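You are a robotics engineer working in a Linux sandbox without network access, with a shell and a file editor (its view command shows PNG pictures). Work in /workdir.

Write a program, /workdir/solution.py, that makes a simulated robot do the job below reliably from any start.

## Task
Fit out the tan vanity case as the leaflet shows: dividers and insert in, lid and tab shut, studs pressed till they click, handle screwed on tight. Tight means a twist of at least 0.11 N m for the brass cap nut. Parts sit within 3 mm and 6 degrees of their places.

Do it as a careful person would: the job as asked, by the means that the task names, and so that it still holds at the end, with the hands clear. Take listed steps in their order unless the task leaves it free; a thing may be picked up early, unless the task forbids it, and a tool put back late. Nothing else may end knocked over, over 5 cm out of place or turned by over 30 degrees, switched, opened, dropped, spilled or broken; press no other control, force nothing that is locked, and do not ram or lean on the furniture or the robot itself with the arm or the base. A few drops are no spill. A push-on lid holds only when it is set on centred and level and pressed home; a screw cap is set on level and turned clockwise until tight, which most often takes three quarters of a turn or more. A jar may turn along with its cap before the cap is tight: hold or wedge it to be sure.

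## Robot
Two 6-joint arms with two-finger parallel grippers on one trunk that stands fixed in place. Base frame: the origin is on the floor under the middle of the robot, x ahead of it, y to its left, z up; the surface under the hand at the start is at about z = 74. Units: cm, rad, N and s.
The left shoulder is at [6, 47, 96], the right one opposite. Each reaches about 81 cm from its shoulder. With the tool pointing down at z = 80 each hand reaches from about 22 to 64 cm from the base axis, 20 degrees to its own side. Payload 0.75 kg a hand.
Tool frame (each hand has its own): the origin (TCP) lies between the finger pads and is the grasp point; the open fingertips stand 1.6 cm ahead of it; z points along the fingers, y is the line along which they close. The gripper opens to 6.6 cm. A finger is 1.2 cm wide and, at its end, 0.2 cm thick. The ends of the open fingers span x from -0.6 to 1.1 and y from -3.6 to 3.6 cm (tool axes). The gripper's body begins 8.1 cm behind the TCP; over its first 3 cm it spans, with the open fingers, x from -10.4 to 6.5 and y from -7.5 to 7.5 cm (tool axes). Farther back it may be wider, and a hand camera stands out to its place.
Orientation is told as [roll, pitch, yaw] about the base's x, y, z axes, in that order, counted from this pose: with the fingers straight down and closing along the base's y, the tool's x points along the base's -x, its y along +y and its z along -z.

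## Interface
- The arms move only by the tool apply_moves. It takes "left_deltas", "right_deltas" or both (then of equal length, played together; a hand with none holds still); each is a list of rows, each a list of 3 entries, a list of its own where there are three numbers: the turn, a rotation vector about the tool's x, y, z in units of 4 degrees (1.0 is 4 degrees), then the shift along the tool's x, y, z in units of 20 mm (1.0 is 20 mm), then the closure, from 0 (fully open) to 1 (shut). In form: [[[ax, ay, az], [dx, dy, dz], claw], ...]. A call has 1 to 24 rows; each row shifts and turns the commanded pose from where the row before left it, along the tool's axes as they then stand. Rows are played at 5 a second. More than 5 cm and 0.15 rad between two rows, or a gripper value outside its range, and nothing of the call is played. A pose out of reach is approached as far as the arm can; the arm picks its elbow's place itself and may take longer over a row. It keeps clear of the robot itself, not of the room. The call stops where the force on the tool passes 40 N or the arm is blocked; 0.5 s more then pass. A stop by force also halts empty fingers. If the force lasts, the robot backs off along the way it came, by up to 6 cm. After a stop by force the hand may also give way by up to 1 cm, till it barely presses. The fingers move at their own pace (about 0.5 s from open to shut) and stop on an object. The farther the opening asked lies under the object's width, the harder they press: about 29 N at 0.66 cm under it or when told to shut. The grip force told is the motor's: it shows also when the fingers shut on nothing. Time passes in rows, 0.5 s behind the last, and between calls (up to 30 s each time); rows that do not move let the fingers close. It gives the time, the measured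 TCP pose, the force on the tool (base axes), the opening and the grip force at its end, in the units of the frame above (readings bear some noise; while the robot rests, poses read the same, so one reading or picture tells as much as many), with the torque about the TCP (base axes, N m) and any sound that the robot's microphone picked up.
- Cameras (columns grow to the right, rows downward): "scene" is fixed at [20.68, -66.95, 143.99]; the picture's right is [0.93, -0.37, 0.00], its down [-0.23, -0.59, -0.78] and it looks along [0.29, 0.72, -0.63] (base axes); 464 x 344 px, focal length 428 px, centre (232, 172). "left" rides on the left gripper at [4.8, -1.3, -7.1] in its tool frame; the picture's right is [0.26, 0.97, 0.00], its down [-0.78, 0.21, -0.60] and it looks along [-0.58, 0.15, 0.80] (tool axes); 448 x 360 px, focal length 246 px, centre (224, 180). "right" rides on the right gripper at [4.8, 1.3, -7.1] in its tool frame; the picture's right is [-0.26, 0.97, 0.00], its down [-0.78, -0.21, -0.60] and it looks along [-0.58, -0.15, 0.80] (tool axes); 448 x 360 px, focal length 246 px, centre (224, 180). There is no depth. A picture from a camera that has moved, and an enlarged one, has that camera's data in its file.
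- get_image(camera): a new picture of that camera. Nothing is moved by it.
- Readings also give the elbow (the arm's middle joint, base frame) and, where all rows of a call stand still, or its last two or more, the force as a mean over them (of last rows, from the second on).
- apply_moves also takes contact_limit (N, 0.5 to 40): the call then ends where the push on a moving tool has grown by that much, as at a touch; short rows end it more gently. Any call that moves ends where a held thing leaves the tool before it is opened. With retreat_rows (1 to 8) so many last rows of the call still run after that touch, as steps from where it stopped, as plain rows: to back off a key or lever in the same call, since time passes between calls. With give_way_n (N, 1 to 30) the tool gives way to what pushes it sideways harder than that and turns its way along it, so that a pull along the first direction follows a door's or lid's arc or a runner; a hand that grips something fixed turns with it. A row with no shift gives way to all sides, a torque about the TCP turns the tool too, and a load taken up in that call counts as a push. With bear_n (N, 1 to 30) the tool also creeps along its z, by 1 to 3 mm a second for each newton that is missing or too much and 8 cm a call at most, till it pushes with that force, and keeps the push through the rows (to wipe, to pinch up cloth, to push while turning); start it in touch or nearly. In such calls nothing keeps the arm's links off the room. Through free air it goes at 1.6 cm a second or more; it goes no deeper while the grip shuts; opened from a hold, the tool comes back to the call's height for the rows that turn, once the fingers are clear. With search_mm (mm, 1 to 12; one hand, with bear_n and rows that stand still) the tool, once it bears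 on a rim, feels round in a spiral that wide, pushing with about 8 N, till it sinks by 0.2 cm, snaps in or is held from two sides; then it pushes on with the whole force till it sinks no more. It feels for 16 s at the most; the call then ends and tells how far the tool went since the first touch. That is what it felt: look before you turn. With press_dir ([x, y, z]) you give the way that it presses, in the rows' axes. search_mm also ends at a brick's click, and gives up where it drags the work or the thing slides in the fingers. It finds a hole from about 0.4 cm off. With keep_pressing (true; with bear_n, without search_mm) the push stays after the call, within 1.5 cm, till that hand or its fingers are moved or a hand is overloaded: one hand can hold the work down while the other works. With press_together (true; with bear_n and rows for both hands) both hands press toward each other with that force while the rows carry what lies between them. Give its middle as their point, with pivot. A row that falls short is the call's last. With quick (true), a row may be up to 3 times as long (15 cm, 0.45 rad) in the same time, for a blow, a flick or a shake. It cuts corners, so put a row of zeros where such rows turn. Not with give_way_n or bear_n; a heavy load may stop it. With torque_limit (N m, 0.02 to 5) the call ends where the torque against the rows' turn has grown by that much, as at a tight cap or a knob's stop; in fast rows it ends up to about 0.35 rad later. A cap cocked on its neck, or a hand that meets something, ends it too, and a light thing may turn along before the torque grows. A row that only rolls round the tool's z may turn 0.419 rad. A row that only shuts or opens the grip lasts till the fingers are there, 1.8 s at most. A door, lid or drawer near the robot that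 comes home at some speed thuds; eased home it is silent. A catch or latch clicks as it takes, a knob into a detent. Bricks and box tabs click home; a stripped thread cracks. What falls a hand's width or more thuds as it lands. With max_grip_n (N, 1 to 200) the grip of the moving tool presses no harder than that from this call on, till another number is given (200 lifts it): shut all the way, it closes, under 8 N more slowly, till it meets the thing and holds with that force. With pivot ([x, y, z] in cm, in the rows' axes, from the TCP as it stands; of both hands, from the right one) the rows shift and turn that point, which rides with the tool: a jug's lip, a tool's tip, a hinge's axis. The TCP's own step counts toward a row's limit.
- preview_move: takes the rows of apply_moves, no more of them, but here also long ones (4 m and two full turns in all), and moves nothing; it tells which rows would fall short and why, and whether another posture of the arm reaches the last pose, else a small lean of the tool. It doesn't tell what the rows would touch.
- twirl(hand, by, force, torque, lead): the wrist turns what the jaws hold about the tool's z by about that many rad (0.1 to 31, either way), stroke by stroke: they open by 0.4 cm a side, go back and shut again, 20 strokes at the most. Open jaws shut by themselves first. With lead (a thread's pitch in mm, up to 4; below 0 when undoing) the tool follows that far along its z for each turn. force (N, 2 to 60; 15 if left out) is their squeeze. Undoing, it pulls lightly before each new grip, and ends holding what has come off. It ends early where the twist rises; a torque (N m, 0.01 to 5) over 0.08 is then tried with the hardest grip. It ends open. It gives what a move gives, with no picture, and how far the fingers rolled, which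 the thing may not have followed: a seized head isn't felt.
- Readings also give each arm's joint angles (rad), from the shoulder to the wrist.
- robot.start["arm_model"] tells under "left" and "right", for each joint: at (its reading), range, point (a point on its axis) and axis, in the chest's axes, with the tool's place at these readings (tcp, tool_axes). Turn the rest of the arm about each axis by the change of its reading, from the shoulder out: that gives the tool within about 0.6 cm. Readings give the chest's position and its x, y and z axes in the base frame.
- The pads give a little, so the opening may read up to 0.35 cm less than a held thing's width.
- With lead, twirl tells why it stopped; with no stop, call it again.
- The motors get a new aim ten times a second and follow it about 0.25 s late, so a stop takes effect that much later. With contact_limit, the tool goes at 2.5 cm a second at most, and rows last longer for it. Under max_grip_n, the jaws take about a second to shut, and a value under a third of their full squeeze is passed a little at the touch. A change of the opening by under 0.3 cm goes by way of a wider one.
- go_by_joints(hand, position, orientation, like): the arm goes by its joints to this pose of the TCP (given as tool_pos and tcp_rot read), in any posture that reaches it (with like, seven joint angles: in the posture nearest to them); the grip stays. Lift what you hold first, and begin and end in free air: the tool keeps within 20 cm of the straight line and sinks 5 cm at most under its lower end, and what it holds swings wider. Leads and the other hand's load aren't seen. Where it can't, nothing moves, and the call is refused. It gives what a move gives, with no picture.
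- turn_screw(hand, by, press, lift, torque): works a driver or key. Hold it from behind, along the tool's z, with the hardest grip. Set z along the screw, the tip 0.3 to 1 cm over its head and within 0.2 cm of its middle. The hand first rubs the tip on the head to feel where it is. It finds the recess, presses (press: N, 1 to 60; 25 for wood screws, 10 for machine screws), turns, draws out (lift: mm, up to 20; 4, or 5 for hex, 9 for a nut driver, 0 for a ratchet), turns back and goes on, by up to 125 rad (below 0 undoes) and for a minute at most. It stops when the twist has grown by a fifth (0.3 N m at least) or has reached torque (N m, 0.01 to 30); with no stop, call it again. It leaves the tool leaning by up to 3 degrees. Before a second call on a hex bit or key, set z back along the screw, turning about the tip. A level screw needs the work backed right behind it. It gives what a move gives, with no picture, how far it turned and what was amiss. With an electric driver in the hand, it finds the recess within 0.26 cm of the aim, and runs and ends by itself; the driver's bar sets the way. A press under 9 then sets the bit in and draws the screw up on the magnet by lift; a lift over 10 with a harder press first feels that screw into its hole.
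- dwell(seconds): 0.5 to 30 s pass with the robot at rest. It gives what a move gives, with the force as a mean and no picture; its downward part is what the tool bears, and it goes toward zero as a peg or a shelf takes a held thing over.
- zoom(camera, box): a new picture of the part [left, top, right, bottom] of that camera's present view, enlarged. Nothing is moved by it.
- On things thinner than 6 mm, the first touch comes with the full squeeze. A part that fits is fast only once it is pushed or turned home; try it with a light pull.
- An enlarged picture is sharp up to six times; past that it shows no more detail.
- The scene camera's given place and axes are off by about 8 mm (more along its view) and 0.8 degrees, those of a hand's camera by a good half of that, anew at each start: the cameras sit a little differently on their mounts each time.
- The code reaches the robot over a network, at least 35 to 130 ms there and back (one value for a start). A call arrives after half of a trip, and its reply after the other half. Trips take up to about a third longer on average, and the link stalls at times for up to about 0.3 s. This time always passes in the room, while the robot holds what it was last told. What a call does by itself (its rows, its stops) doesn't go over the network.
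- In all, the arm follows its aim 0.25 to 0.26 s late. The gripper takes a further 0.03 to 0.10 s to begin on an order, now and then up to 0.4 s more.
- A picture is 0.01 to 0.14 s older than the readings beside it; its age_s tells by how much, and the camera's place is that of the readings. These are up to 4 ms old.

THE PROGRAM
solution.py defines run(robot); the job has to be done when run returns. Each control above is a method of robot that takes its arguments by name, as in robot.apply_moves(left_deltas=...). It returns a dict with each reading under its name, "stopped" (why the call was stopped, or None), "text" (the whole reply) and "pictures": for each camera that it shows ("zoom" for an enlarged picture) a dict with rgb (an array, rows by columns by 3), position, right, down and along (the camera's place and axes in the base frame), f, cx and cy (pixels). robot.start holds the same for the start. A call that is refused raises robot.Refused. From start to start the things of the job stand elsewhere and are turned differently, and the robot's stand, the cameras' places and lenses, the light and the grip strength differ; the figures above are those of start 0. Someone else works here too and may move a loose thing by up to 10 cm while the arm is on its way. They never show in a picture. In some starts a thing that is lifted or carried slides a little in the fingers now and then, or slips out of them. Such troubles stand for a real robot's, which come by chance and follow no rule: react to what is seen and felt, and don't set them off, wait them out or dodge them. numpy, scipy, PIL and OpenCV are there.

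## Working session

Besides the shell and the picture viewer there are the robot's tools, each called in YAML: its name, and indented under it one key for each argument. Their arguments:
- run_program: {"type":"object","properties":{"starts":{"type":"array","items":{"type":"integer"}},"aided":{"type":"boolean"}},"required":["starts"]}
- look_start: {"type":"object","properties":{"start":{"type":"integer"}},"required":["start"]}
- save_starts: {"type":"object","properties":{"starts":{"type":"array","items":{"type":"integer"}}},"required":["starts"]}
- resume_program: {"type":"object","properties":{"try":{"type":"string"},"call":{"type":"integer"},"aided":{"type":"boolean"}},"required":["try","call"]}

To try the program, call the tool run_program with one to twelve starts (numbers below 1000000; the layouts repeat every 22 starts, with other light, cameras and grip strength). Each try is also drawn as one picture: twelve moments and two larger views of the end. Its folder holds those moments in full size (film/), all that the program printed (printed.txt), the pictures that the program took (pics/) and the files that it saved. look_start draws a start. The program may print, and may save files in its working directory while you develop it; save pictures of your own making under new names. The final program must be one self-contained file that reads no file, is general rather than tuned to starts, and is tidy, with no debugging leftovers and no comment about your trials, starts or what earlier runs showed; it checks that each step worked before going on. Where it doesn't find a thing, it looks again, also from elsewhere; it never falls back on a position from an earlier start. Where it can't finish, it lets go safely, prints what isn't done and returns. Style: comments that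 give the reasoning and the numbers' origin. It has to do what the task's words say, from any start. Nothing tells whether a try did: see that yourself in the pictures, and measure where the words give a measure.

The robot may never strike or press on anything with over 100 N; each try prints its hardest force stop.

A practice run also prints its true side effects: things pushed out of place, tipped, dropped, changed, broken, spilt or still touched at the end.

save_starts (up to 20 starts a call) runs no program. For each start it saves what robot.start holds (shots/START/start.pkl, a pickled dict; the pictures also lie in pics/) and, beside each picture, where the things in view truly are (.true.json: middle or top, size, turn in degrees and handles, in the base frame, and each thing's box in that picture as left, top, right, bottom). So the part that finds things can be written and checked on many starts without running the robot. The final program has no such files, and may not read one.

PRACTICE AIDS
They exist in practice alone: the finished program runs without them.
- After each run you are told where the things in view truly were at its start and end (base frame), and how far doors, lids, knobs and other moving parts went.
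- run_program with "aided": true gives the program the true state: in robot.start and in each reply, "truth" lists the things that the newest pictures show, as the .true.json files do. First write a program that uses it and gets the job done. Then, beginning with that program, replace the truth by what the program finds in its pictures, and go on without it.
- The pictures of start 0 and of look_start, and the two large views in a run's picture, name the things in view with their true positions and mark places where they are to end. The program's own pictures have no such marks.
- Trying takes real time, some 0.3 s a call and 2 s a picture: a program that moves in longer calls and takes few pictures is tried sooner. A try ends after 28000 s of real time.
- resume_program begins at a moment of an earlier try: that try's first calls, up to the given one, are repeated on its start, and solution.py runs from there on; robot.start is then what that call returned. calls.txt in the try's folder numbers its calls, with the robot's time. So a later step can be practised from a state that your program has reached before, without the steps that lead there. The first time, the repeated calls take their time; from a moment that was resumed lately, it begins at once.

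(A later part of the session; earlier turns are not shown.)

```bash
cd /workdir; cat src/65_sight.py src/70_hands.py
```

```text
# ---------------------------------------------------------------- keeping track of things

# Where the left hand takes its first pictures: x, y, heading, pitch and roll. They cover its half of the
# table from all sides and work every joint, which the calibration needs. The right hand mirrors them.
TOUR = [(30, 30, -20, 0, 0), (28, 38, 20, 10, 0), (40, 45, -30, 15, 10), (48, 42, -100, 10, 0), (50, 32, -140, 15, 0),
        (50, 20, -90, 5, 20), (47, 15, -160, 0, 0), (40, 15, -120, 10, 0), (36, 22, -70, 20, -15), (22, 25, -30, 10, 0),
        (22, 10, 0, 10, -10), (30, 8, -50, 0, 0), (44, 14, -20, 10, -25), (40, 0, 80, 10, -20), (30, -2, 50, 0, -10),
        (25, 0, 20, 15, 0), (34, 18, 60, 15, 0), (30, 40, 0, 0, 0)]
ALOFT = TABLE + 28                    # fingertips this high clear the open lid's tab by 5 cm
BRASSES = [STUD, NUT, COLLAR]
LOW_ROOM = np.c_[ROOM[:, :2], [TABLE - 1, TABLE + 7]]
SEEN = 0.35                           # a thing that is there shows over half of its edges, a wrong guess a fifth
STILL = [0.3, 0.3, 0.08, 0.003, 0.003, 0.03]        # spread of a thing that stands on the table


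def tour_stops(arm):
    s = np.sign(arm.shoulder[1])
    x, y, heading, pitch, roll = np.transpose(TOUR)
    R = rz(s * heading * DEG) @ ry(pitch * DEG) @ rx(s * roll * DEG) @ DOWN
    stops = arm.solve(pose(R, np.c_[x, s * y, np.full(len(x), ALOFT)]))
    return stops[~np.isnan(stops[:, 0])]


def kind_of(thing):
    return next((divider for divider, stood in STOOD.items() if thing.shape is stood), thing.shape)


class Watcher:
    """Finds the things of the job and keeps track of them."""

    def __init__(self, robot):
        self.arms = self.left, self.right = Arm(robot, "left"), Arm(robot, "right")
        self.bench, self.case, self.spots = Bench(), None, None
        self.fitted = {}              # the parts that are in place, with their poses in the case
        self.foreign = []             # brassy things that a close look showed not to be of the kit
        self.missed = {}              # for each kind of part, where one was last lost from sight

    def use(self, arm):
        """Only one arm works at a time; the other waits where its tour ends."""
        idle = self.right if arm is self.left else self.left
        rest = tour_stops(idle)[-1]
        if abs(idle.q - rest).max() > 0.15:
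            idle.follow(self.bench.route(idle, rest))
        return arm

    def tour(self):
        """Pictures of the whole table, from above all that stands on it."""
        views = []
        for arm in self.arms:
            rise = max(ALOFT - arm.tip()[2, 3], 0) / arm.reach(arm.q)
            arm.follow(np.array([arm.q + [0, -rise, 0, 0, rise, 0], tour_stops(arm)[-1]]))
        for arm in self.arms[::-1]:
            arm.opening = arm.opening if arm.load else WIDEST
            for q in tour_stops(arm):
                arm.follow(q[None])
                views.append(snap(arm))
        return views

    def survey(self):
        views = self.tour()
        for arm in self.arms:
            arm.white = table_colour([view for view in views if view.arm is arm])
        self.spots = calibrate(self.arms, views)
        self.take_stock(views)

    def take_stock(self, views):
        things = self.bench.things = []
        for shape in (OPEN, INSERT, STOOD[LONG], HANDLE, STOOD[SHORT]):
            things += filter(None, [find([shape], views, things, ROOM if shape is OPEN else LOW_ROOM, (0,))])
        if not things or things[0].shape is not OPEN:
            raise Setback("the case was not found")
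        self.case = things[0]
        self.level(views)
        self.bench.chart(views, self.spots)
        self.count_brass(views, LOW_ROOM)
        self.level(views)
        self.bench.chart(views, self.spots)

    def level(self, views):
        """Pictures alone can't tell the height and tilt of the whole scene. What stands upright on the
        table, on the stand's 6 mm base or on the 1 cm board does; the arms' footings are set by that."""
        sure = [thing for thing in self.bench.things if thing.quality > 0.5 and tilt_of(thing.T) < 0.1] + [self.case]
        feet = np.array([moved(thing.T, [thing.shape.corners.min(0) * UP])[0] for thing in sure]) - TABLE * UP
        middle, plane = feet.mean(0) * [1, 1, 0] + TABLE * UP, np.zeros(3)
        A = np.c_[np.ones(len(feet)), feet[:, 1] - middle[1], middle[0] - feet[:, 0]]
        brass = np.array([thing.shape in BRASSES for thing in sure])
        miss, weight = feet[:, 2], 1.0 * ~brass
        for _ in range(5):
            plane += np.linalg.solve(A.T @ (A * weight[:, None]) + np.diag([0.01, 30, 30]), A.T @ (weight * miss))
            miss = feet[:, 2] - A @ plane
            miss -= brass & (miss > 0.5)
            weight = 1 / (1 + (miss / 0.1) ** 2) ** 2
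        note("level", plane * [1, 1e3, 1e3], miss)
        fix = shift(*middle) @ twist(-np.r_[0, 0, plane, 0]) @ shift(*-middle)
        self.spots = moved(fix, self.spots)
        for arm in self.arms:
            arm.base = fix @ arm.base
        for view in views:
            view.camera = fix @ view.camera
        for thing in self.bench.things:
            thing.T = fix @ thing.T
        self.put_case(self.case.T)

    def loose(self, *kinds):
        return [thing for thing in self.bench.others(*self.fitted, *self.foreign) if kind_of(thing) in kinds]

    def count_brass(self, views, box):
        """List anew the loose brass parts within a box."""
        self.bench.things = self.bench.others(*[part for part in self.loose(*BRASSES) if inside(part.middle, box)
                                                and best_views(views, part.middle, self.bench.others(part))])
        things, tried = self.bench.things, []
        for _ in range(2):            # of two parts that touch, the second shows once the first is known
            for spot in brass_spots(views, things, box):
                # A part rests on something. What is brassy within tall clutter is a picture on a leaflet.
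                free = min(thing.distance(spot[None])[0] for thing in things)
                resting = min(free, spot[2] - TABLE - 1) < 1.8 and self.bench.height(spot[None]) < 6
                if resting and free > 0.2 and len(tried) < 14 and all(norm(spot - old) > 1.2 for old in tried):
                    tried.append(spot)
                    part = find(BRASSES, best_views(views, spot, things), things, around(spot, 2.4))
                    if part and part.quality > 0.3 and all(t.distance(part.middle[None]) > 0.2 for t in things):
                        things.append(part)

    def put_case(self, T):
        """Note where the case is. It stands level, and takes along what is fitted."""
        self.case.T = pose(rz(yaw_of(T)), [*T[:2, 3], np.clip(T[2, 3], TABLE - 0.2, TABLE + 0.2)])
        for part, seat in self.fitted.items():
            part.T = self.case.T @ seat

    def case_shows(self, views, spread=STILL, reach=0.6):
        """Correct the case's pose by some views, unless it is not where it was."""
        before = self.case.T
        quality = fit(self.case, views, self.bench.things, spread, reach)
        note("case", round(quality, 2), gap_between(before, self.case.T) * [10, 10, 10, 57, 57, 57], self.case)
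        self.put_case(self.case.T if quality > SEEN else before)
        return quality > SEEN

    def wider_looks(self, place):
        """Views in which to search for something that is gone from a place: first nearby, then all over."""
        place = np.r_[place[:2], TABLE + 2]
        arm = self.left if self.left.load else self.nearer(place)
        yield (self.bench.inspect(self.use(arm), Thing(INSERT, shift(*place)), 4, 60),
               np.c_[around(place, 24)[:, :2], ROOM[:, 2]])
        if not self.left.load:
            yield self.tour(), ROOM

    def nearer(self, place):
        """The left arm, which does the fitting, unless the place is beyond its easy reach."""
        spans = [norm((place - arm.shoulder)[:2]) for arm in self.arms]
        return self.left if spans[0] < max(62, spans[1]) else self.right

    def find_case(self):
        views = self.bench.inspect(self.use(self.left), self.case)
        if self.case_shows(views):
            return views
        for views, box in self.wider_looks(self.case.middle):
            found = find([self.case.shape], views, self.bench.others(self.case, *self.fitted), box, (0,))
            if found:
                self.put_case(found.T)
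                views = self.bench.inspect(self.use(self.left), self.case)
                if self.case_shows(views):
                    return views
        raise Setback("the case was not found again")

    def confirm(self, part):
        """Look closely at a loose part. Returns it as it is now, or None if no such part is there."""
        kind, place, others = kind_of(part), part.middle, self.bench.others(part)
        views = self.bench.inspect(self.use(self.nearer(place)), part)
        lean = 0.03 if tilt_of(part.T) < 0.1 else 0.15
        part.quality = fit(part, views, others, [0.3, 0.3, 0.2, lean, lean, 0.05], 0.6)
        note("confirm", round(part.quality, 2), part)
        if kind in BRASSES and (part.quality < 0.55 or lean > 0.1):
            self.count_brass(views, around(place, 3.0))
            there = [other for other in self.loose(*BRASSES) if norm(other.middle - place) < 3]
            note("there", [round(other.quality, 2) for other in there], *there)
            self.foreign += [other for other in there if other.quality < SEEN]
            part = next((other for other in there if other.shape is kind and other.quality > SEEN), None)
        elif part.quality < SEEN:
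            self.bench.things, part = others, None
        if part is None:
            self.missed[kind] = place
        return part

    def search(self, kind, views, box):
        box = np.minimum(box, [999, 999, TABLE + 15])
        if kind in BRASSES:
            self.count_brass(views, box)
        else:
            shapes = [kind, STOOD[kind]] if kind in STOOD else [kind]
            self.bench.things += filter(None, [find(shapes, views, self.bench.things, box)])

    def locate(self, kind):
        """A loose part of a kind, freshly measured."""
        looks = None
        for _ in range(8):
            if self.loose(kind):
                part = self.confirm(max(self.loose(kind), key=lambda part: (
                    min(part.quality, 0.55) - 0.002 * norm(part.middle - self.left.shoulder))))
                if part:
                    return part
            else:
                looks = looks or self.wider_looks(self.missed.get(kind, self.case.middle))
                look = next(looks, None)
                if look is None:
                    break
                self.search(kind, *look)
        raise Setback("no loose %s was found" % NAMES[kind])


# ---------------------------------------------------------------- taking hold and setting down

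def pinches(places, headings, tilts, depth):
    """Fingertip poses in a part's frame that pinch it at places, with their tilts (degrees) about the line
    along which the fingers close. The tips go depth beyond the place; less when tilted, as a corner dips."""
    rows = list(itertools.product(places, headings, tilts))
    poses = [pose(rz(heading * DEG) @ ry(tilt * DEG) @ DOWN, place)
             @ shift(z=depth - 0.25 * abs(np.sin(tilt * DEG)) * (abs(tilt) < 50)) for place, heading, tilt in rows]
    return np.array(poses)


ALL_ROUND = range(0, 360, 30)
SLANTS = (0, -10, 10, -20, 20, -30, 30, -40, 40)
ANY_SLANT = SLANTS + tuple(s * tilt for s in (-1, 1) for tilt in (45, 55, 65, 90, 115, 130, 140, 150))
# For each part: its width between the fingers and the ways to pinch it. Dividers are held a little off
# their middle: the long one has its notch there, and the short one then shows its end to the camera.
GRIPS = {
    LONG: (0.4, pinches([(x, 0, 3.3) for x in (-1.2, 1.2)], (0, 180), SLANTS, 0.5)),
    SHORT: (0.4, np.vstack([pinches([(-s, 0, 3.3)], [90 - 90 * s], SLANTS, 0.5) for s in (-1, 1)])),
    INSERT: (1.32, pinches([(0, y, 1.9) for y in (0, -1.3, 1.3)], (90, 270), SLANTS, 0.6)),
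    HANDLE: (1.52, pinches([(0, 0, 2.65)], (0, 180), SLANTS, 0.55)),
    STUD: (1.38, pinches([(0, 0, 1.05)], ALL_ROUND, ANY_SLANT, 0.25)),
    COLLAR: (2.8, pinches([(0, 0, 0.42)], ALL_ROUND, SLANTS, 0.25)),
    # A nut that is to be spun must sit on the last joint's axis, which misses the fingertips' middle.
    NUT: (1.76, np.vstack([pinches([(0, 0, 0.7)], ALL_ROUND, [0], 0.35) @ shift(0.28),
                           pinches([(0, 0, 0.7)], ALL_ROUND, ANY_SLANT[1:], 0.45)])),
}
HOVER = 3.5                           # how far the fingertips stand back before they close in, and after


def likenesses(kind):
    """The turns that leave a part as it is."""
    return pose(rz(np.array(ALL_ROUND if kind in BRASSES else [0, 180]) * DEG))


def turned_to(T, way):
    """The pose of a round part, turned about its axis till its y points as nearly as can be a given way."""
    x, y, _ = way @ T[:3, :3]
    return T @ pose(rz(np.arctan2(-x, y)))


class Handler(Watcher):
    """Picks parts up, carries them and sets them down."""

    def visit(self, arm, T, opening, things, rise):
        """The effort of having the fingertips at each pose T, of coming in along the fingers and of rising."""
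        cost = self.bench.effort(arm, T, opening, things)
        for aside in (T @ shift(z=-HOVER), shift(z=rise) @ T):
            able = np.isfinite(cost)
            cost[able] += self.bench.effort(arm, aside[able], opening, things) / 2 if able.any() else 0
        return cost

    def grips(self, arm, part):
        """The best ways to take hold of a part as it lies: costs, poses in its frame, and openings."""
        kind = kind_of(part)
        if kind is COLLAR and part.T[2, 2] < 0:
            part.T = part.T @ pose(rx(np.pi), 2 * COLLAR.middle)
        if kind in BRASSES and 0.2 < tilt_of(part.T) < 2.9:
            part.T = turned_to(part.T, np.cross(UP, part.T[:3, 2]))
        width, G = GRIPS[kind]
        G = G[((part.T @ G)[:, 2, 2] < -0.55) & (abs(part.T @ G)[:, 2, 1] < 0.3)]
        rise = 3.0 if kind in STOOD else 2.0
        wide, narrow = [self.visit(arm, part.T @ G, width + room, self.bench.others(part), rise) for room in (1.8, 0.7)]
        cost = np.minimum(wide, narrow + 0.7) + (tilt_of(part.T @ G @ pose(DOWN)) / 0.6) ** 2
        best = np.argsort(cost)[:min(np.isfinite(cost).sum(), 36)]
        return cost[best], G[best], width + np.where(wide < narrow + 0.7, 1.8, 0.7)[best]

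    def plan(self, arm, part, targets, extra=0.0, things=None, most_tilt=np.pi):
        """The easiest way for an arm to bring a part to one of the target poses, each with an extra
        cost: its cost, the grip, the opening and the target."""
        cost, G, openings = self.grips(arm, part)
        tilts = tilt_of(G @ pose(DOWN))
        keep = tilts < most_tilt
        if not keep.any() or not len(targets):
            return np.inf, None, None, None
        T = targets @ G[keep, None]
        rough = cost[keep, None] + (tilt_of(T @ pose(DOWN)) / 0.4) ** 2 + extra
        pairs = np.unravel_index(np.argsort(rough + strain(arm.solve(T)), axis=None)[:300], rough.shape)
        total = rough[pairs] + self.visit(arm, T[pairs], GRIPS[kind_of(part)][0] + 0.8,
                                          self.bench.others(part) + (things or []), 2.5)
        grip, target = pairs[0][total.argmin()], pairs[1][total.argmin()]
        return total.min(), G[keep][grip], openings[keep][grip], targets[target]

    def pick(self, arm, part, G, opening, width):
        """Take hold of a part. The last picture shows whether it is still where it was."""
        self.use(arm).opening = min(opening + 2.5, WIDEST)
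        self.bench.go(arm, part.T @ G @ shift(z=-HOVER))
        before, view = part.T, snap(arm, (part.T @ G)[:3, 3], 5 * part.shape.radius + 2)
        quality = fit(part, [view], self.bench.things, [0.15, 0.15, 0.05, 0.01, 0.01, 0.01], 0.4)
        note("hover", round(quality, 2), gap_between(before, part.T) * [10, 10, 10, 57, 57, 57], part)
        if quality < 0.25:
            raise Setback("the %s is not where it was" % NAMES[kind_of(part)])
        arm.grip(opening)
        arm.glide(part.T @ G @ shift(z=-0.5), 0.8)
        arm.settle(part.T @ G, 0.07, 5)
        gap = arm.grip(0)
        note("grip", gap)
        if not -0.4 < gap - width < 0.2 or gap < 0.12:                # the pads give by up to 0.35 cm
            raise Setback("the fingers shut to %.2f cm, not on the %s" % (gap, NAMES[kind_of(part)]))
        if part.shape in STOOD.values():
            self.bench.things.append(Thing(SEAT, part.T))
        # The closing fingers centre the part and square it to their faces.
        x, _, z, _, pitch, _ = gap_between(np.eye(4), inv(arm.tip()) @ part.T @ G)
        arm.load, arm.hold, part.shape = part, pose(ry(pitch), [x, 0, z]) @ inv(G), kind_of(part)

    def lift(self, arm, part, G, opening):
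        self.pick(arm, part, G, opening, GRIPS[kind_of(part)][0])
        arm.glide(shift(z=3.0 if part.shape in STOOD else 2.0) @ arm.tip())

    def check_hold(self, arm, view):
        """Measure how the part sits in the fingers. It can slide along their faces and turn between them."""
        part, tip = arm.load, view.camera @ inv(arm.mount) @ arm.fingers
        start = turned_to(tip @ arm.hold, tip[:3, 1]) if part.shape in BRASSES else tip @ arm.hold
        across = abs(tip[:3, 1] @ start[:3, :3]) > 0.7
        results = []
        for slide, swing, bonus in ((0.08, 0.02, 0.07), (0.5, 0.25, 0.0)):
            part.T = start
            spread = np.r_[np.where(across, 0.04, slide), np.where(across, swing, 0.012)]
            results.append((fit(part, [view], self.bench.things, spread, 0.25 + slide) + bonus, part.T))
        quality, part.T = max(results, key=lambda result: result[0])
        if quality < 0.25:
            part.T = start
        note("hold", np.array([r[0] for r in results]), gap_between(inv(tip) @ start, inv(tip) @ part.T) * [10, 10, 10, 57, 57, 57], part)
        arm.hold = inv(tip) @ part.T

    def let_go(self, arm):
        """Open a little and draw back along the fingers."""
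        if arm.load:
            arm.load.T, arm.load = arm.tip() @ arm.hold, None
        arm.aim = arm.aim_for(arm.q, np.zeros(6))       # so that a push that is left doesn't make the hand jump
        arm.slack = np.zeros(6)
        arm.play(arm.aim)
        arm.grip(min(arm.gap + 1.0, WIDEST))
        arm.glide(arm.tip() @ shift(z=-HOVER), 0.7)

    def free_places(self, part, things):
        """Poses in which a part can be left on the bare table for the left hand, and their costs."""
        places = np.mgrid[20:60:2.0, -14:52:2.0, TABLE:TABLE + 1].reshape(3, -1).T
        kind = kind_of(part)
        T = pose(rz(np.arange(0, 1 if kind in BRASSES else 180, 30) * DEG), places[:, None]).reshape(-1, 4, 4)
        cost = 2 * strain(self.left.solve(pose(DOWN, T[:, :3, 3] + UP))) + 0.03 * norm(T[:, :3, 3] - part.middle)
        skin = moved(T, kind.skin)
        room = np.min([self.bench.bareness(skin)] + [thing.distance(skin + up * UP, 6.0) + up / 6 for up in (0, 12)
                                                     for thing in self.bench.others(part) + things], (0, 2))
        cost += np.where(room > 1, 0.15 * (6 - np.minimum(room, 6)) ** 2, np.inf)
        return T, cost

    def relay(self, part, things=()):
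        """Move a loose part to where the left hand can take it well, clear also of the further things.
        One that lies on its side is stood up on the way, and one on its head is laid down."""
        kind, tipped, things = kind_of(part), tilt_of(part.T), list(things)
        places, costs = self.free_places(part, things)
        # A nut rights itself from a good lean, as it is as wide as it is high; a stud on its pin does not.
        leans = {0: 0} if tipped < 0.3 else {0: 0, 12: 0.5, 22: 1.5} if kind is not STUD else {0: 0, 90: 4}
        leans = {80: 0, 90: 0, 100: 0.5} if tipped > 2.2 and kind in (STUD, NUT) else leans
        rests = np.array([pose(ry(lean * DEG), -(kind.corners @ ry(lean * DEG)[2]).min() * UP) for lean in leans])
        plans = []
        for arm in self.arms:
            reach = np.maximum(norm((places[:, :3, 3] - arm.shoulder)[:, :2]) - 53, 0)
            best = np.argsort(costs + (reach / 5) ** 2)[:14]
            targets = places[best, None, None] @ likenesses(kind)[:, None] @ rests
            extra = costs[best, None, None] + np.zeros(targets.shape[:3]) + list(leans.values())
            plans.append((arm, *self.plan(arm, part, targets.reshape(-1, 4, 4), extra.ravel(), things)))
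        arm, cost, G, opening, target = min(plans, key=lambda plan: plan[1])
        if np.isinf(cost):
            raise Setback("neither hand can take the %s" % NAMES[kind])
        note("relay", arm.name, cost, target[:3, 3], tilt_of(target) / DEG, tilt_of(G @ pose(DOWN)) / DEG)
        self.lift(arm, part, G, opening)
        self.set_down(arm, target)

    def set_down(self, arm, target):
        self.bench.go(arm, shift(z=2.5) @ target @ inv(arm.hold))
        self.check_hold(arm, snap(arm, arm.tip()[:3, 3], 5 * arm.load.shape.radius))
        if arm.load.shape in BRASSES:
            target = turned_to(target, (arm.tip() @ arm.hold)[:3, 1])
        T = target @ inv(arm.hold)
        arm.glide(shift(z=0.6) @ T)
        arm.settle(shift(z=0.15) @ T, 0.12, 3)
        arm.nudge(shift(z=T[2, 3] - arm.tip()[2, 3] - 0.12) @ arm.tip())
        self.let_go(arm)

    def fetch(self, kind, seats, most_tilt=np.pi):
        """Get a part into the left hand, held so that it can be brought to one of the poses in the case."""
        for patience in (5, 9, 16, 30):                 # an awkward grip is put up with if relaying didn't help
            part = self.locate(kind)
            cost, G, opening, _ = self.plan(self.left, part, self.case.T @ seats, most_tilt=most_tilt)
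            note("fetch", cost, G is not None and tilt_of(G @ pose(DOWN)) / DEG)
            if cost < patience + 12 * (kind not in BRASSES) + 30 * (kind in STOOD):      # dividers can't stand alone
                return self.lift(self.left, part, G, opening)
            self.relay(part)
        raise Setback("the %s can't be taken as it must be held" % NAMES[kind])
```

```bash
cd /workdir; cat src/75_case.py; cat build/harness.py; cat /tmp/a.py; cat tools/stock.py
```

```text
# ---------------------------------------------------------------- the case itself

# The open case is pinched by a wall, above the ribs of the grooves, or else by the edge of its lid.
CASE_GRIPS = [(0.5, pinches([(x, -5.22, 6.3) for x in (0, -2, 2, -5, 5)], (0, 180), SLANTS, 1.0)),
              (0.5, pinches([(x, y, 6.3) for x in (-8.7, 8.7) for y in (0.5, -1, -3)], (90, 270), SLANTS, 1.0)),
              (1.4, hinged(HINGE, LID_OPEN) @ pose(rx(np.pi / 2), [0, -4.7, 8.5])
               @ pinches([(-3.2, 0, 0), (3.2, 0, 0)], (0, 180), SLANTS[:5], 1.0))]
BALANCE = np.array([0, 2.5, 7])       # the open case's centre of mass, reckoned from its shape
TAB_GRIP = np.array([0, -5.74, 6.7])  # the middle of the tab's straight sides


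def lid_arcs():
    """Ways, in the case's frame, for fingertips that hold the tab by its sides and lead the lid shut.
    The tab turns between them, so the hand's own lean at the start and at the end is free."""
    share = np.linspace(0, 1, 13)
    places = [moved(hinged(HINGE, LID_OPEN * (1 - s)) @ hinged(TAB_HINGE, TAB_OPEN + min(s * LID_OPEN, 15 * DEG)),
                    [TAB_GRIP])[0] for s in share]          # the tab's hinge stops at 100 degrees
    return np.array([pose(rx((first + (last - first) * share) * DEG) @ rz(heading * DEG) @ DOWN, places)
                     for heading in (90, 270) for first, last in ((-10, 35), (10, 45), (-25, 15), (-30, -10))])


def tab_sweeps():
    """Ways for shut fingertips that fold the tab down and push it onto its stud. They lean away from the
    case by more than they taper, so that only their ends touch."""
    places = [(0, y, z) for y, z in ((-8.4, 11.5), (-8.3, 9), (-8.0, 7.6), (-7.5, 6.3), (-7.0, 5.6), (-5.9, 5.6))]
    return np.array([pose(rx(lean * DEG) @ ry(side * DEG) @ rz(heading * DEG) @ DOWN, places)
                     for heading, lean in ((0, 29), (90, 29), (180, 29), (270, 29)) for side in (0, -20, 20)])


LID_ARCS, TAB_SWEEPS = lid_arcs(), tab_sweeps()
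# All that the left hand must do at the case. Each task is a choice of ways, each way a run of poses.
PLUMB = pose(rz(np.array([0, 90, 180, 270]) * DEG) @ DOWN)[:, None]
TASKS = ([LID_ARCS[:, ::4], TAB_SWEEPS[:, ::5]]
         + [pose(rx(5 * DEG), [(0, 0, 5), (0, 0, 14)]) @ PLUMB[::2], pose(p=[(0, 0, 4), (0, 0, 14)]) @ PLUMB[3:]]
         + [pose(p=[(*at, 13)]) @ PLUMB[::2] for at in HOLES + POSTS + POSTS])


class CaseHandler(Handler):
    """Moves the case within reach and shuts it."""

    def awkwardness(self, T):
        """How hard the job would be with the case at each of the poses T."""
        cost = np.zeros(len(T))
        for task in TASKS[::-1]:
            able = cost < 30
            if able.any():
                cost[able] += strain(self.left.solve(T[able, None, None] @ task)).max(2).min(1) / 2
        # The hand's body needs room round the case, and more in front of the tab.
        halo = moved(T, [*ring(1, 20, sides=12) * [15, 12, 1], (0, -14, 10), (0, -18, 16)])
        return cost + ((3 - self.bench.distance(halo, [])) ** 2).sum(1) / 4

    def case_move(self):
        """The best place for the case, the parts that are in the way, the grip and its width."""
        arm, case, bench = self.left, self.case, self.bench
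        x, y, heading = np.mgrid[26:58:1.5, 2:44:1.5, 0:360:12].reshape(3, -1)
        T = pose(rz(heading * DEG), np.c_[x, y, np.full(len(x), case.T[2, 3])])
        T = T[abs(norm(T[:, :2, 3] - arm.shoulder[:2]) - 42) < 11]
        T = T[bench.bareness(moved(T, BODY.skin)).min(1) > 1]
        skin, movable = moved(T, np.vstack([OPEN.skin, CASE_FLOOR])), self.loose(HANDLE, INSERT, *BRASSES)
        cost, crowding = self.awkwardness(T) + 0.03 * norm((T - case.T)[:, :3, 3]), {}
        for thing in bench.others(case):
            room = thing.distance(skin, 4.0).min(1)
            crowding[thing] = room < (1.8 if thing.shape in BRASSES else 1.2)
            price = {HANDLE: 2.5, INSERT: 6}.get(thing.shape, 2.5) if thing in movable else np.inf
            cost += np.where(crowding[thing], price, 0.15 * (4 - room) ** 2)
        widths = np.concatenate([np.full(len(G), width) for width, G in CASE_GRIPS])
        G = np.vstack([G for _, G in CASE_GRIPS])
        # The case would swing about the line between the fingers, the more the farther its mass is beside it.
        swing = np.cross(BALANCE - G[:, :3, 3], G[:, :3, 1])[:, 2]
        own = (swing / 2.5) ** 2 + 2 * (widths > 1) + (tilt_of(G @ pose(DOWN)) / 0.6) ** 2
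        own += self.visit(arm, case.T @ G, 3.2, bench.things, CARRY)
        G, widths, own = G[np.isfinite(own)], widths[np.isfinite(own)], own[np.isfinite(own)]
        places = np.argsort(cost)[:400]
        if not len(G) or not len(places):
            return None
        total = cost[places, None] + own / 2 + strain(arm.solve(T[places, None] @ G))
        staying, best = self.awkwardness(case.T[None])[0], None
        for k, g in zip(*np.unravel_index(np.argsort(total, axis=None)[:600], total.shape)):
            if total[k, g] + 1 > staying:
                break
            ghost, blockers = Thing(OPEN, T[places[k]]), [part for part in movable if crowding[part][places[k]]]
            way = self.case_way(ghost.T, G[g], blockers)
            if way is not None:
                # What goes into the open case must not end up where its lid bars the hand.
                here, case.T = case.T, ghost.T
                barred = sum(min(self.grips(arm, part)[0], default=12) for part in self.loose(LONG, SHORT, INSERT)
                             if part not in blockers)
                case.T = here
                if total[k, g] + barred / 2 + 1 < staying:
                    staying, best = total[k, g] + barred / 2, (ghost, blockers, G[g], widths[g])
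        note("case move", self.awkwardness(case.T[None]), staying, best and best[0], best and best[2][:3, 3], *(best[1] if best else []))
        return best

    def case_way(self, goal, G, gone=()):
        """A joint path that carries the case level, just over the small parts, or None."""
        arm, things = self.left, self.bench.others(self.case, *gone)
        ends = shift(z=CARRY) @ np.array([self.case.T, goal])
        q = arm.solve(ends @ G)
        if np.isnan(q).any():
            return None
        # It turns the way round that the last joint allows.
        spin = yaw_of(inv(ends[0]) @ ends[1])
        spin += 2 * np.pi * np.round((np.diff(q[:, 5] - q[:, 0])[0] - spin) / (2 * np.pi))
        share, step = np.linspace(0, 1, 25), (ends[1] - ends[0])[:3, 3]
        for bow, rise, late in itertools.product((0, 4, -4), (0, 3), (1, 2.5, 0.5)):
            bend = np.outer(np.sqrt(np.sin(np.pi * share)), bow * unit(np.cross(UP, step)) + rise * UP)
            T = pose(rz(spin * share ** late) @ ends[0, :3, :3], ends[0, :3, 3] + np.outer(share, step) + bend)
            path = arm.solve(T @ G)
            if (not np.isnan(path).any() and abs(np.diff(path, axis=0)).max() < 1
                    and self.bench.distance(moved(T, np.vstack([OPEN.skin, CASE_FLOOR])), things)[2:].min() > 0.6):
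                return path
        return None

    def bring_case(self):
        """Stand the case where the left hand can do all that follows with its fingers pointing down."""
        arm, move = self.left, self.case_move()
        if move is None:
            return
        ghost, blockers, G, width = move
        for part in filter(None, map(self.confirm, blockers)):
            self.relay(part, [ghost])
        self.find_case()
        path = self.case_way(ghost.T, G)
        if path is None:
            raise Setback("the case's way is not clear")
        self.pick(arm, self.case, G, width + 2.2, width)
        arm.play(arm.aims_along(np.vstack([arm.line(arm.tip(path[0]))]), 0.5, fine=True))
        arm.glide(arm.tip(path[0]))                     # makes up for the sag under the load
        arm.play(arm.aims_along(path, 0.9, fine=True))
        T = ghost.T @ inv(arm.hold)
        for _ in range(3):            # as the table takes the load over, the arm springs up again
            arm.glide(shift(z=-0.1) @ T, 0.4)
            note("down", arm.tip()[:3, 3] - T[:3, 3], arm.reply["left_force"])
            if arm.tip()[2, 3] < T[2, 3] + 0.2:
                break
        self.let_go(arm)
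        self.put_case(self.case.T)
        self.find_case()
        if self.awkwardness(self.case.T[None])[0] > self.awkwardness(ghost.T[None])[0] + 4:
            raise Setback("the case did not get to its place")

    def easiest(self, ways, opening, things):
        """Of ways in the case's frame, the one that the left hand follows most easily, in the base frame."""
        T = self.case.T @ ways
        cost = self.bench.effort(self.left, T, opening, things).max(1) + 0.1 * np.arange(len(T)) / len(T)
        cost += strain(self.left.solve(T[:, 0] @ shift(z=-HOVER)))
        cost[abs(np.diff(self.left.solve(T), axis=1)).max((1, 2), initial=0) > 1] = np.inf
        if np.isinf(cost.min()):
            raise Setback("the left hand can't get at the case")
        note("way", cost.argmin(), cost.min())
        return T[cost.argmin()]

    def read_case(self):
        """Look at the case and see whether lid and tab stand open or shut."""
        self.case.shape, before = BODY, self.case.shape
        self.bench.things.append(Thing(OPEN, self.case.T))            # the hand keeps clear of a lid that may be up
        try:
            views = self.bench.inspect(self.use(self.left), Thing(TAB, self.case.T), 3, 26)
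        finally:
            self.bench.things.pop()
            self.case.shape = before
        trials = [Thing(shape, self.case.T) for shape in (OPEN, AJAR, SHUT)]
        scores = [fit(trial, views, self.bench.others(self.case), [0.6, 0.6, *STILL[2:5], 0.08], 1.2) for trial in trials]
        best = trials[int(np.argmax(scores))]
        note("read case", np.array(scores), best)
        if max(scores) < SEEN:
            self.find_case()
            raise Setback("the case has moved")
        self.case.shape = best.shape
        self.put_case(best.T)

    def shut_lid(self, again):
        arm = self.use(self.left)
        if again:
            self.read_case()
        if self.case.shape is not OPEN:
            return
        self.find_case()
        arc = self.easiest(LID_ARCS, 4.6, self.bench.others(self.case, *self.fitted))
        arm.opening = 4.8
        self.bench.go(arm, arc[0] @ shift(z=-HOVER))
        arm.glide(arc[0], 0.8)
        arm.settle(arc[0], 0.12, 4)
        try:
            # A light grip lets the tab turn between the fingers.
            if not 2.4 < arm.grip(0, max_grip_n=5) < 3.2:
                raise Setback("the fingers missed the tab")
            self.case.shape = AJAR
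            arm.play(arm.aims_along(arm.solve(arc), 0.6, fine=True))
            note("lid", arm.gap, arm.tip()[:3, 3] - arc[-1, :3, 3])
            arm.glide(shift(z=-1.0) @ arc[-1], 0.3)
        finally:
            arm.grip(4.6, max_grip_n=200)
        arm.glide(arm.tip() @ shift(z=-HOVER), 0.8)
        self.read_case()
        if self.case.shape is OPEN:
            raise Setback("the lid is still open")

    def shut_tab(self, again):
        arm = self.use(self.left)
        if again:
            self.find_case()
        sweep = self.easiest(TAB_SWEEPS, 0, self.bench.others(self.case, *self.fitted) + [Thing(TABLESS, self.case.T)])
        arm.opening, arm.heard = 0, ""
        self.bench.go(arm, sweep[0])
        arm.play(arm.aims_along(arm.solve(sweep[:-1]), 0.5, fine=True))
        arm.settle(sweep[-2], 0.15, 3)
        for T in between(sweep[-2], sweep[-1], 0.25)[1:]:
            if "click" not in arm.heard:
                arm.nudge(T)
                note("tab", moved(inv(self.case.T), [arm.tip()[:3, 3]]))
        clicked = "click" in arm.heard
        arm.glide(sweep[-3] @ shift(z=-HOVER), 0.8)
        self.case.shape = SHUT
        self.read_case()
        if not (clicked or again and self.case.shape is SHUT):
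            raise Setback("the tab did not click")
        self.case.shape = SHUT
"""Development wrapper: logs calls, compares estimates with the truth, saves checkpoints."""
import pickle,sys,traceback,time,os
import numpy as np, lib
from lib import *
def _reg():
    r={k:v for k,v in vars(lib).items() if isinstance(v,lib.Shape)}; r.update({'STOOD%d'%i:v for i,v in enumerate(lib.STOOD.values())}); return r
def dump(o,f):
    ids={id(v):k for k,v in _reg().items()}
    class P(pickle.Pickler):
        def persistent_id(s,x): return 'robot' if isinstance(x,Log) else ids.get(id(x))
    with open(f,'wb') as h: P(h).dump(o)
def undump(f,robot=None):
    r=_reg(); r['robot']=robot
    class U(pickle.Unpickler):
        def persistent_load(s,k): return r[k]
    return U(open(f,'rb')).load()
LET={STUD:'S',NUT:'N',COLLAR:'C',LONG:'Lo',SHORT:'Sh',INSERT:'In',HANDLE:'Ha',OPEN:'Ca',AJAR:'Ca',SHUT:'Ca'}
TRUE={'S':('corner stud',.85),'N':('cap nut',1),'C':('collar',.35),'Lo':('long divider',2.2),'Sh':('short divider',2.2),'In':('insert',1.3),'Ha':('leather handle',1.5),'Ca':('vanity case',3.9)}
class Log:
    def __init__(s, robot):
        s.robot = robot; s.start = robot.start; s.Refused = robot.Refused; s.n0=0
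        s.log = [('start', {}, s.strip(robot.start))]; s.truth=robot.start.get('truth'); s.t=0
    def strip(s, r):
        r = dict(r); r['pictures'] = {k: {a: b for a, b in v.items() if a != 'rgb'} for k, v in r.get('pictures', {}).items()}
        return r
    def __getattr__(s, n):
        if n.startswith('__'): raise AttributeError(n)
        def f(**k):
            r = getattr(s.robot, n)(**k); s.log.append((n, k, s.strip(r))); s.truth=r.get('truth') or s.truth; s.t=r.get('time',s.t)
            if r.get('stopped') or r.get('heard'): s.note('!!',r.get('stopped') or '',r.get('heard') or '')
            return r
        return f
    def fmt(s,a):
        if isinstance(a,lib.Thing):
            k=LET.get(kind_of(a),'?'); n,h=TRUE.get(k,('??',0)); c=moved(a.T,[[0,0,h]])[0]; o='%s%s y%.1f t%.0f'%(k,s.fmt(c),yaw_of(a.T)/DEG,tilt_of(a.T)/DEG)
            l=[t for t in s.truth or [] if t['name'].endswith(n)]
            if l:
                t=min(l,key=lambda t:norm(c-t['centre'])); o+=' (true %s y%s t%s)'%(s.fmt(np.array(t['centre'])),t.get('yaw',''),t.get('tilt',''))
            return o
        if isinstance(a,np.ndarray): return '['+' '.join(('%.2f'%x).rstrip('0').rstrip('.') for x in a.ravel())+']'
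        return '%.2f'%a if isinstance(a,float) else str(a)
    def note(s,*a): print('#%d %.0fs'%(s.n0+len(s.log)-1,s.t),*map(s.fmt,a))
def main(robot,body):
    L=Log(robot); out=sys.stdout; sys.stdout=open('out.txt','w',buffering=1); lib.note=L.note
    def checkpoint(job,tag):
        n=L.n0+len(L.log)-1; dump((job,L.start),'ck_%04d.pkl'%n); L.note('=====',tag,'cpu %.0f'%time.process_time()); pickle.dump(L.log,open('log.pkl','wb'))
    lib.checkpoint=checkpoint
    try: body(L)
    except Exception: print(traceback.format_exc()[-1800:])
    finally: L.note('end cpu %.0f'%time.process_time()); pickle.dump(L.log,open('log.pkl','wb')); sys.stdout=out
def resume(L,f):
    job,L.start=undump(f,L); L.n0=int(f[-8:-4]); return job
from dev import *
import harness
L=harness.Log.__new__(harness.Log); L.truth=None; L.log=[0]; L.n0=L.t=0; lib.note=L.note
for r in RUNS:
    W=undump('/workdir/tmp/w_%s.pkl'%r); W.__class__=Job; t0=time.time(); print(r,L.fmt(W.case),end=' '); W.case_move(); print('   %.0f s'%(time.time()-t0))
from dev import *
for r in RUNS[int(os.environ['K'])::2]:
    arms,V,X,tr=survey(r); W=Watcher.__new__(Watcher); W.arms=W.left,W.right=arms; W.bench=Bench(); W.fitted={}; W.foreign=[]; W.missed={}; W.spots=X
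    for A in arms: A.load=A.hold=None
    t0=time.time(); W.take_stock(V); th=true_things(tr); o=[]
    for t in W.loose(*BRASSES):
        u=min(th,key=lambda u:norm(u.middle-t.middle)); o.append((LET.get(u.shape,'?')+('%d'%u.tilt if u.tilt else '') if norm(u.middle-t.middle)<1.5 else '-')+':%s%.0f %.2f'%(LET[t.shape],tilt_of(t.T)/DEG,t.quality))
    print(r,' | '.join(o),'%.0f s'%(time.time()-t0)); dump(W,'/workdir/tmp/w_%s.pkl'%r)
    h=(W.bench.field<0).sum(2)-3; c=cv2.applyColorMap(np.clip(np.sqrt(h/25)*255,0,255).astype(np.uint8),cv2.COLORMAP_JET); c[(h==0)&(W.bench.bare<0)]=0; c=cv2.resize(c,None,fx=5,fy=5,interpolation=0)
    m=mosaic(V); k=cv2.resize(np.uint8(W.bench.bare<0),None,fx=5,fy=5,interpolation=0)>0; m[k]=m[k]//3+c[k]//3*2; cv2.imwrite('/workdir/tmp/map_%s.png'%r,m)
```

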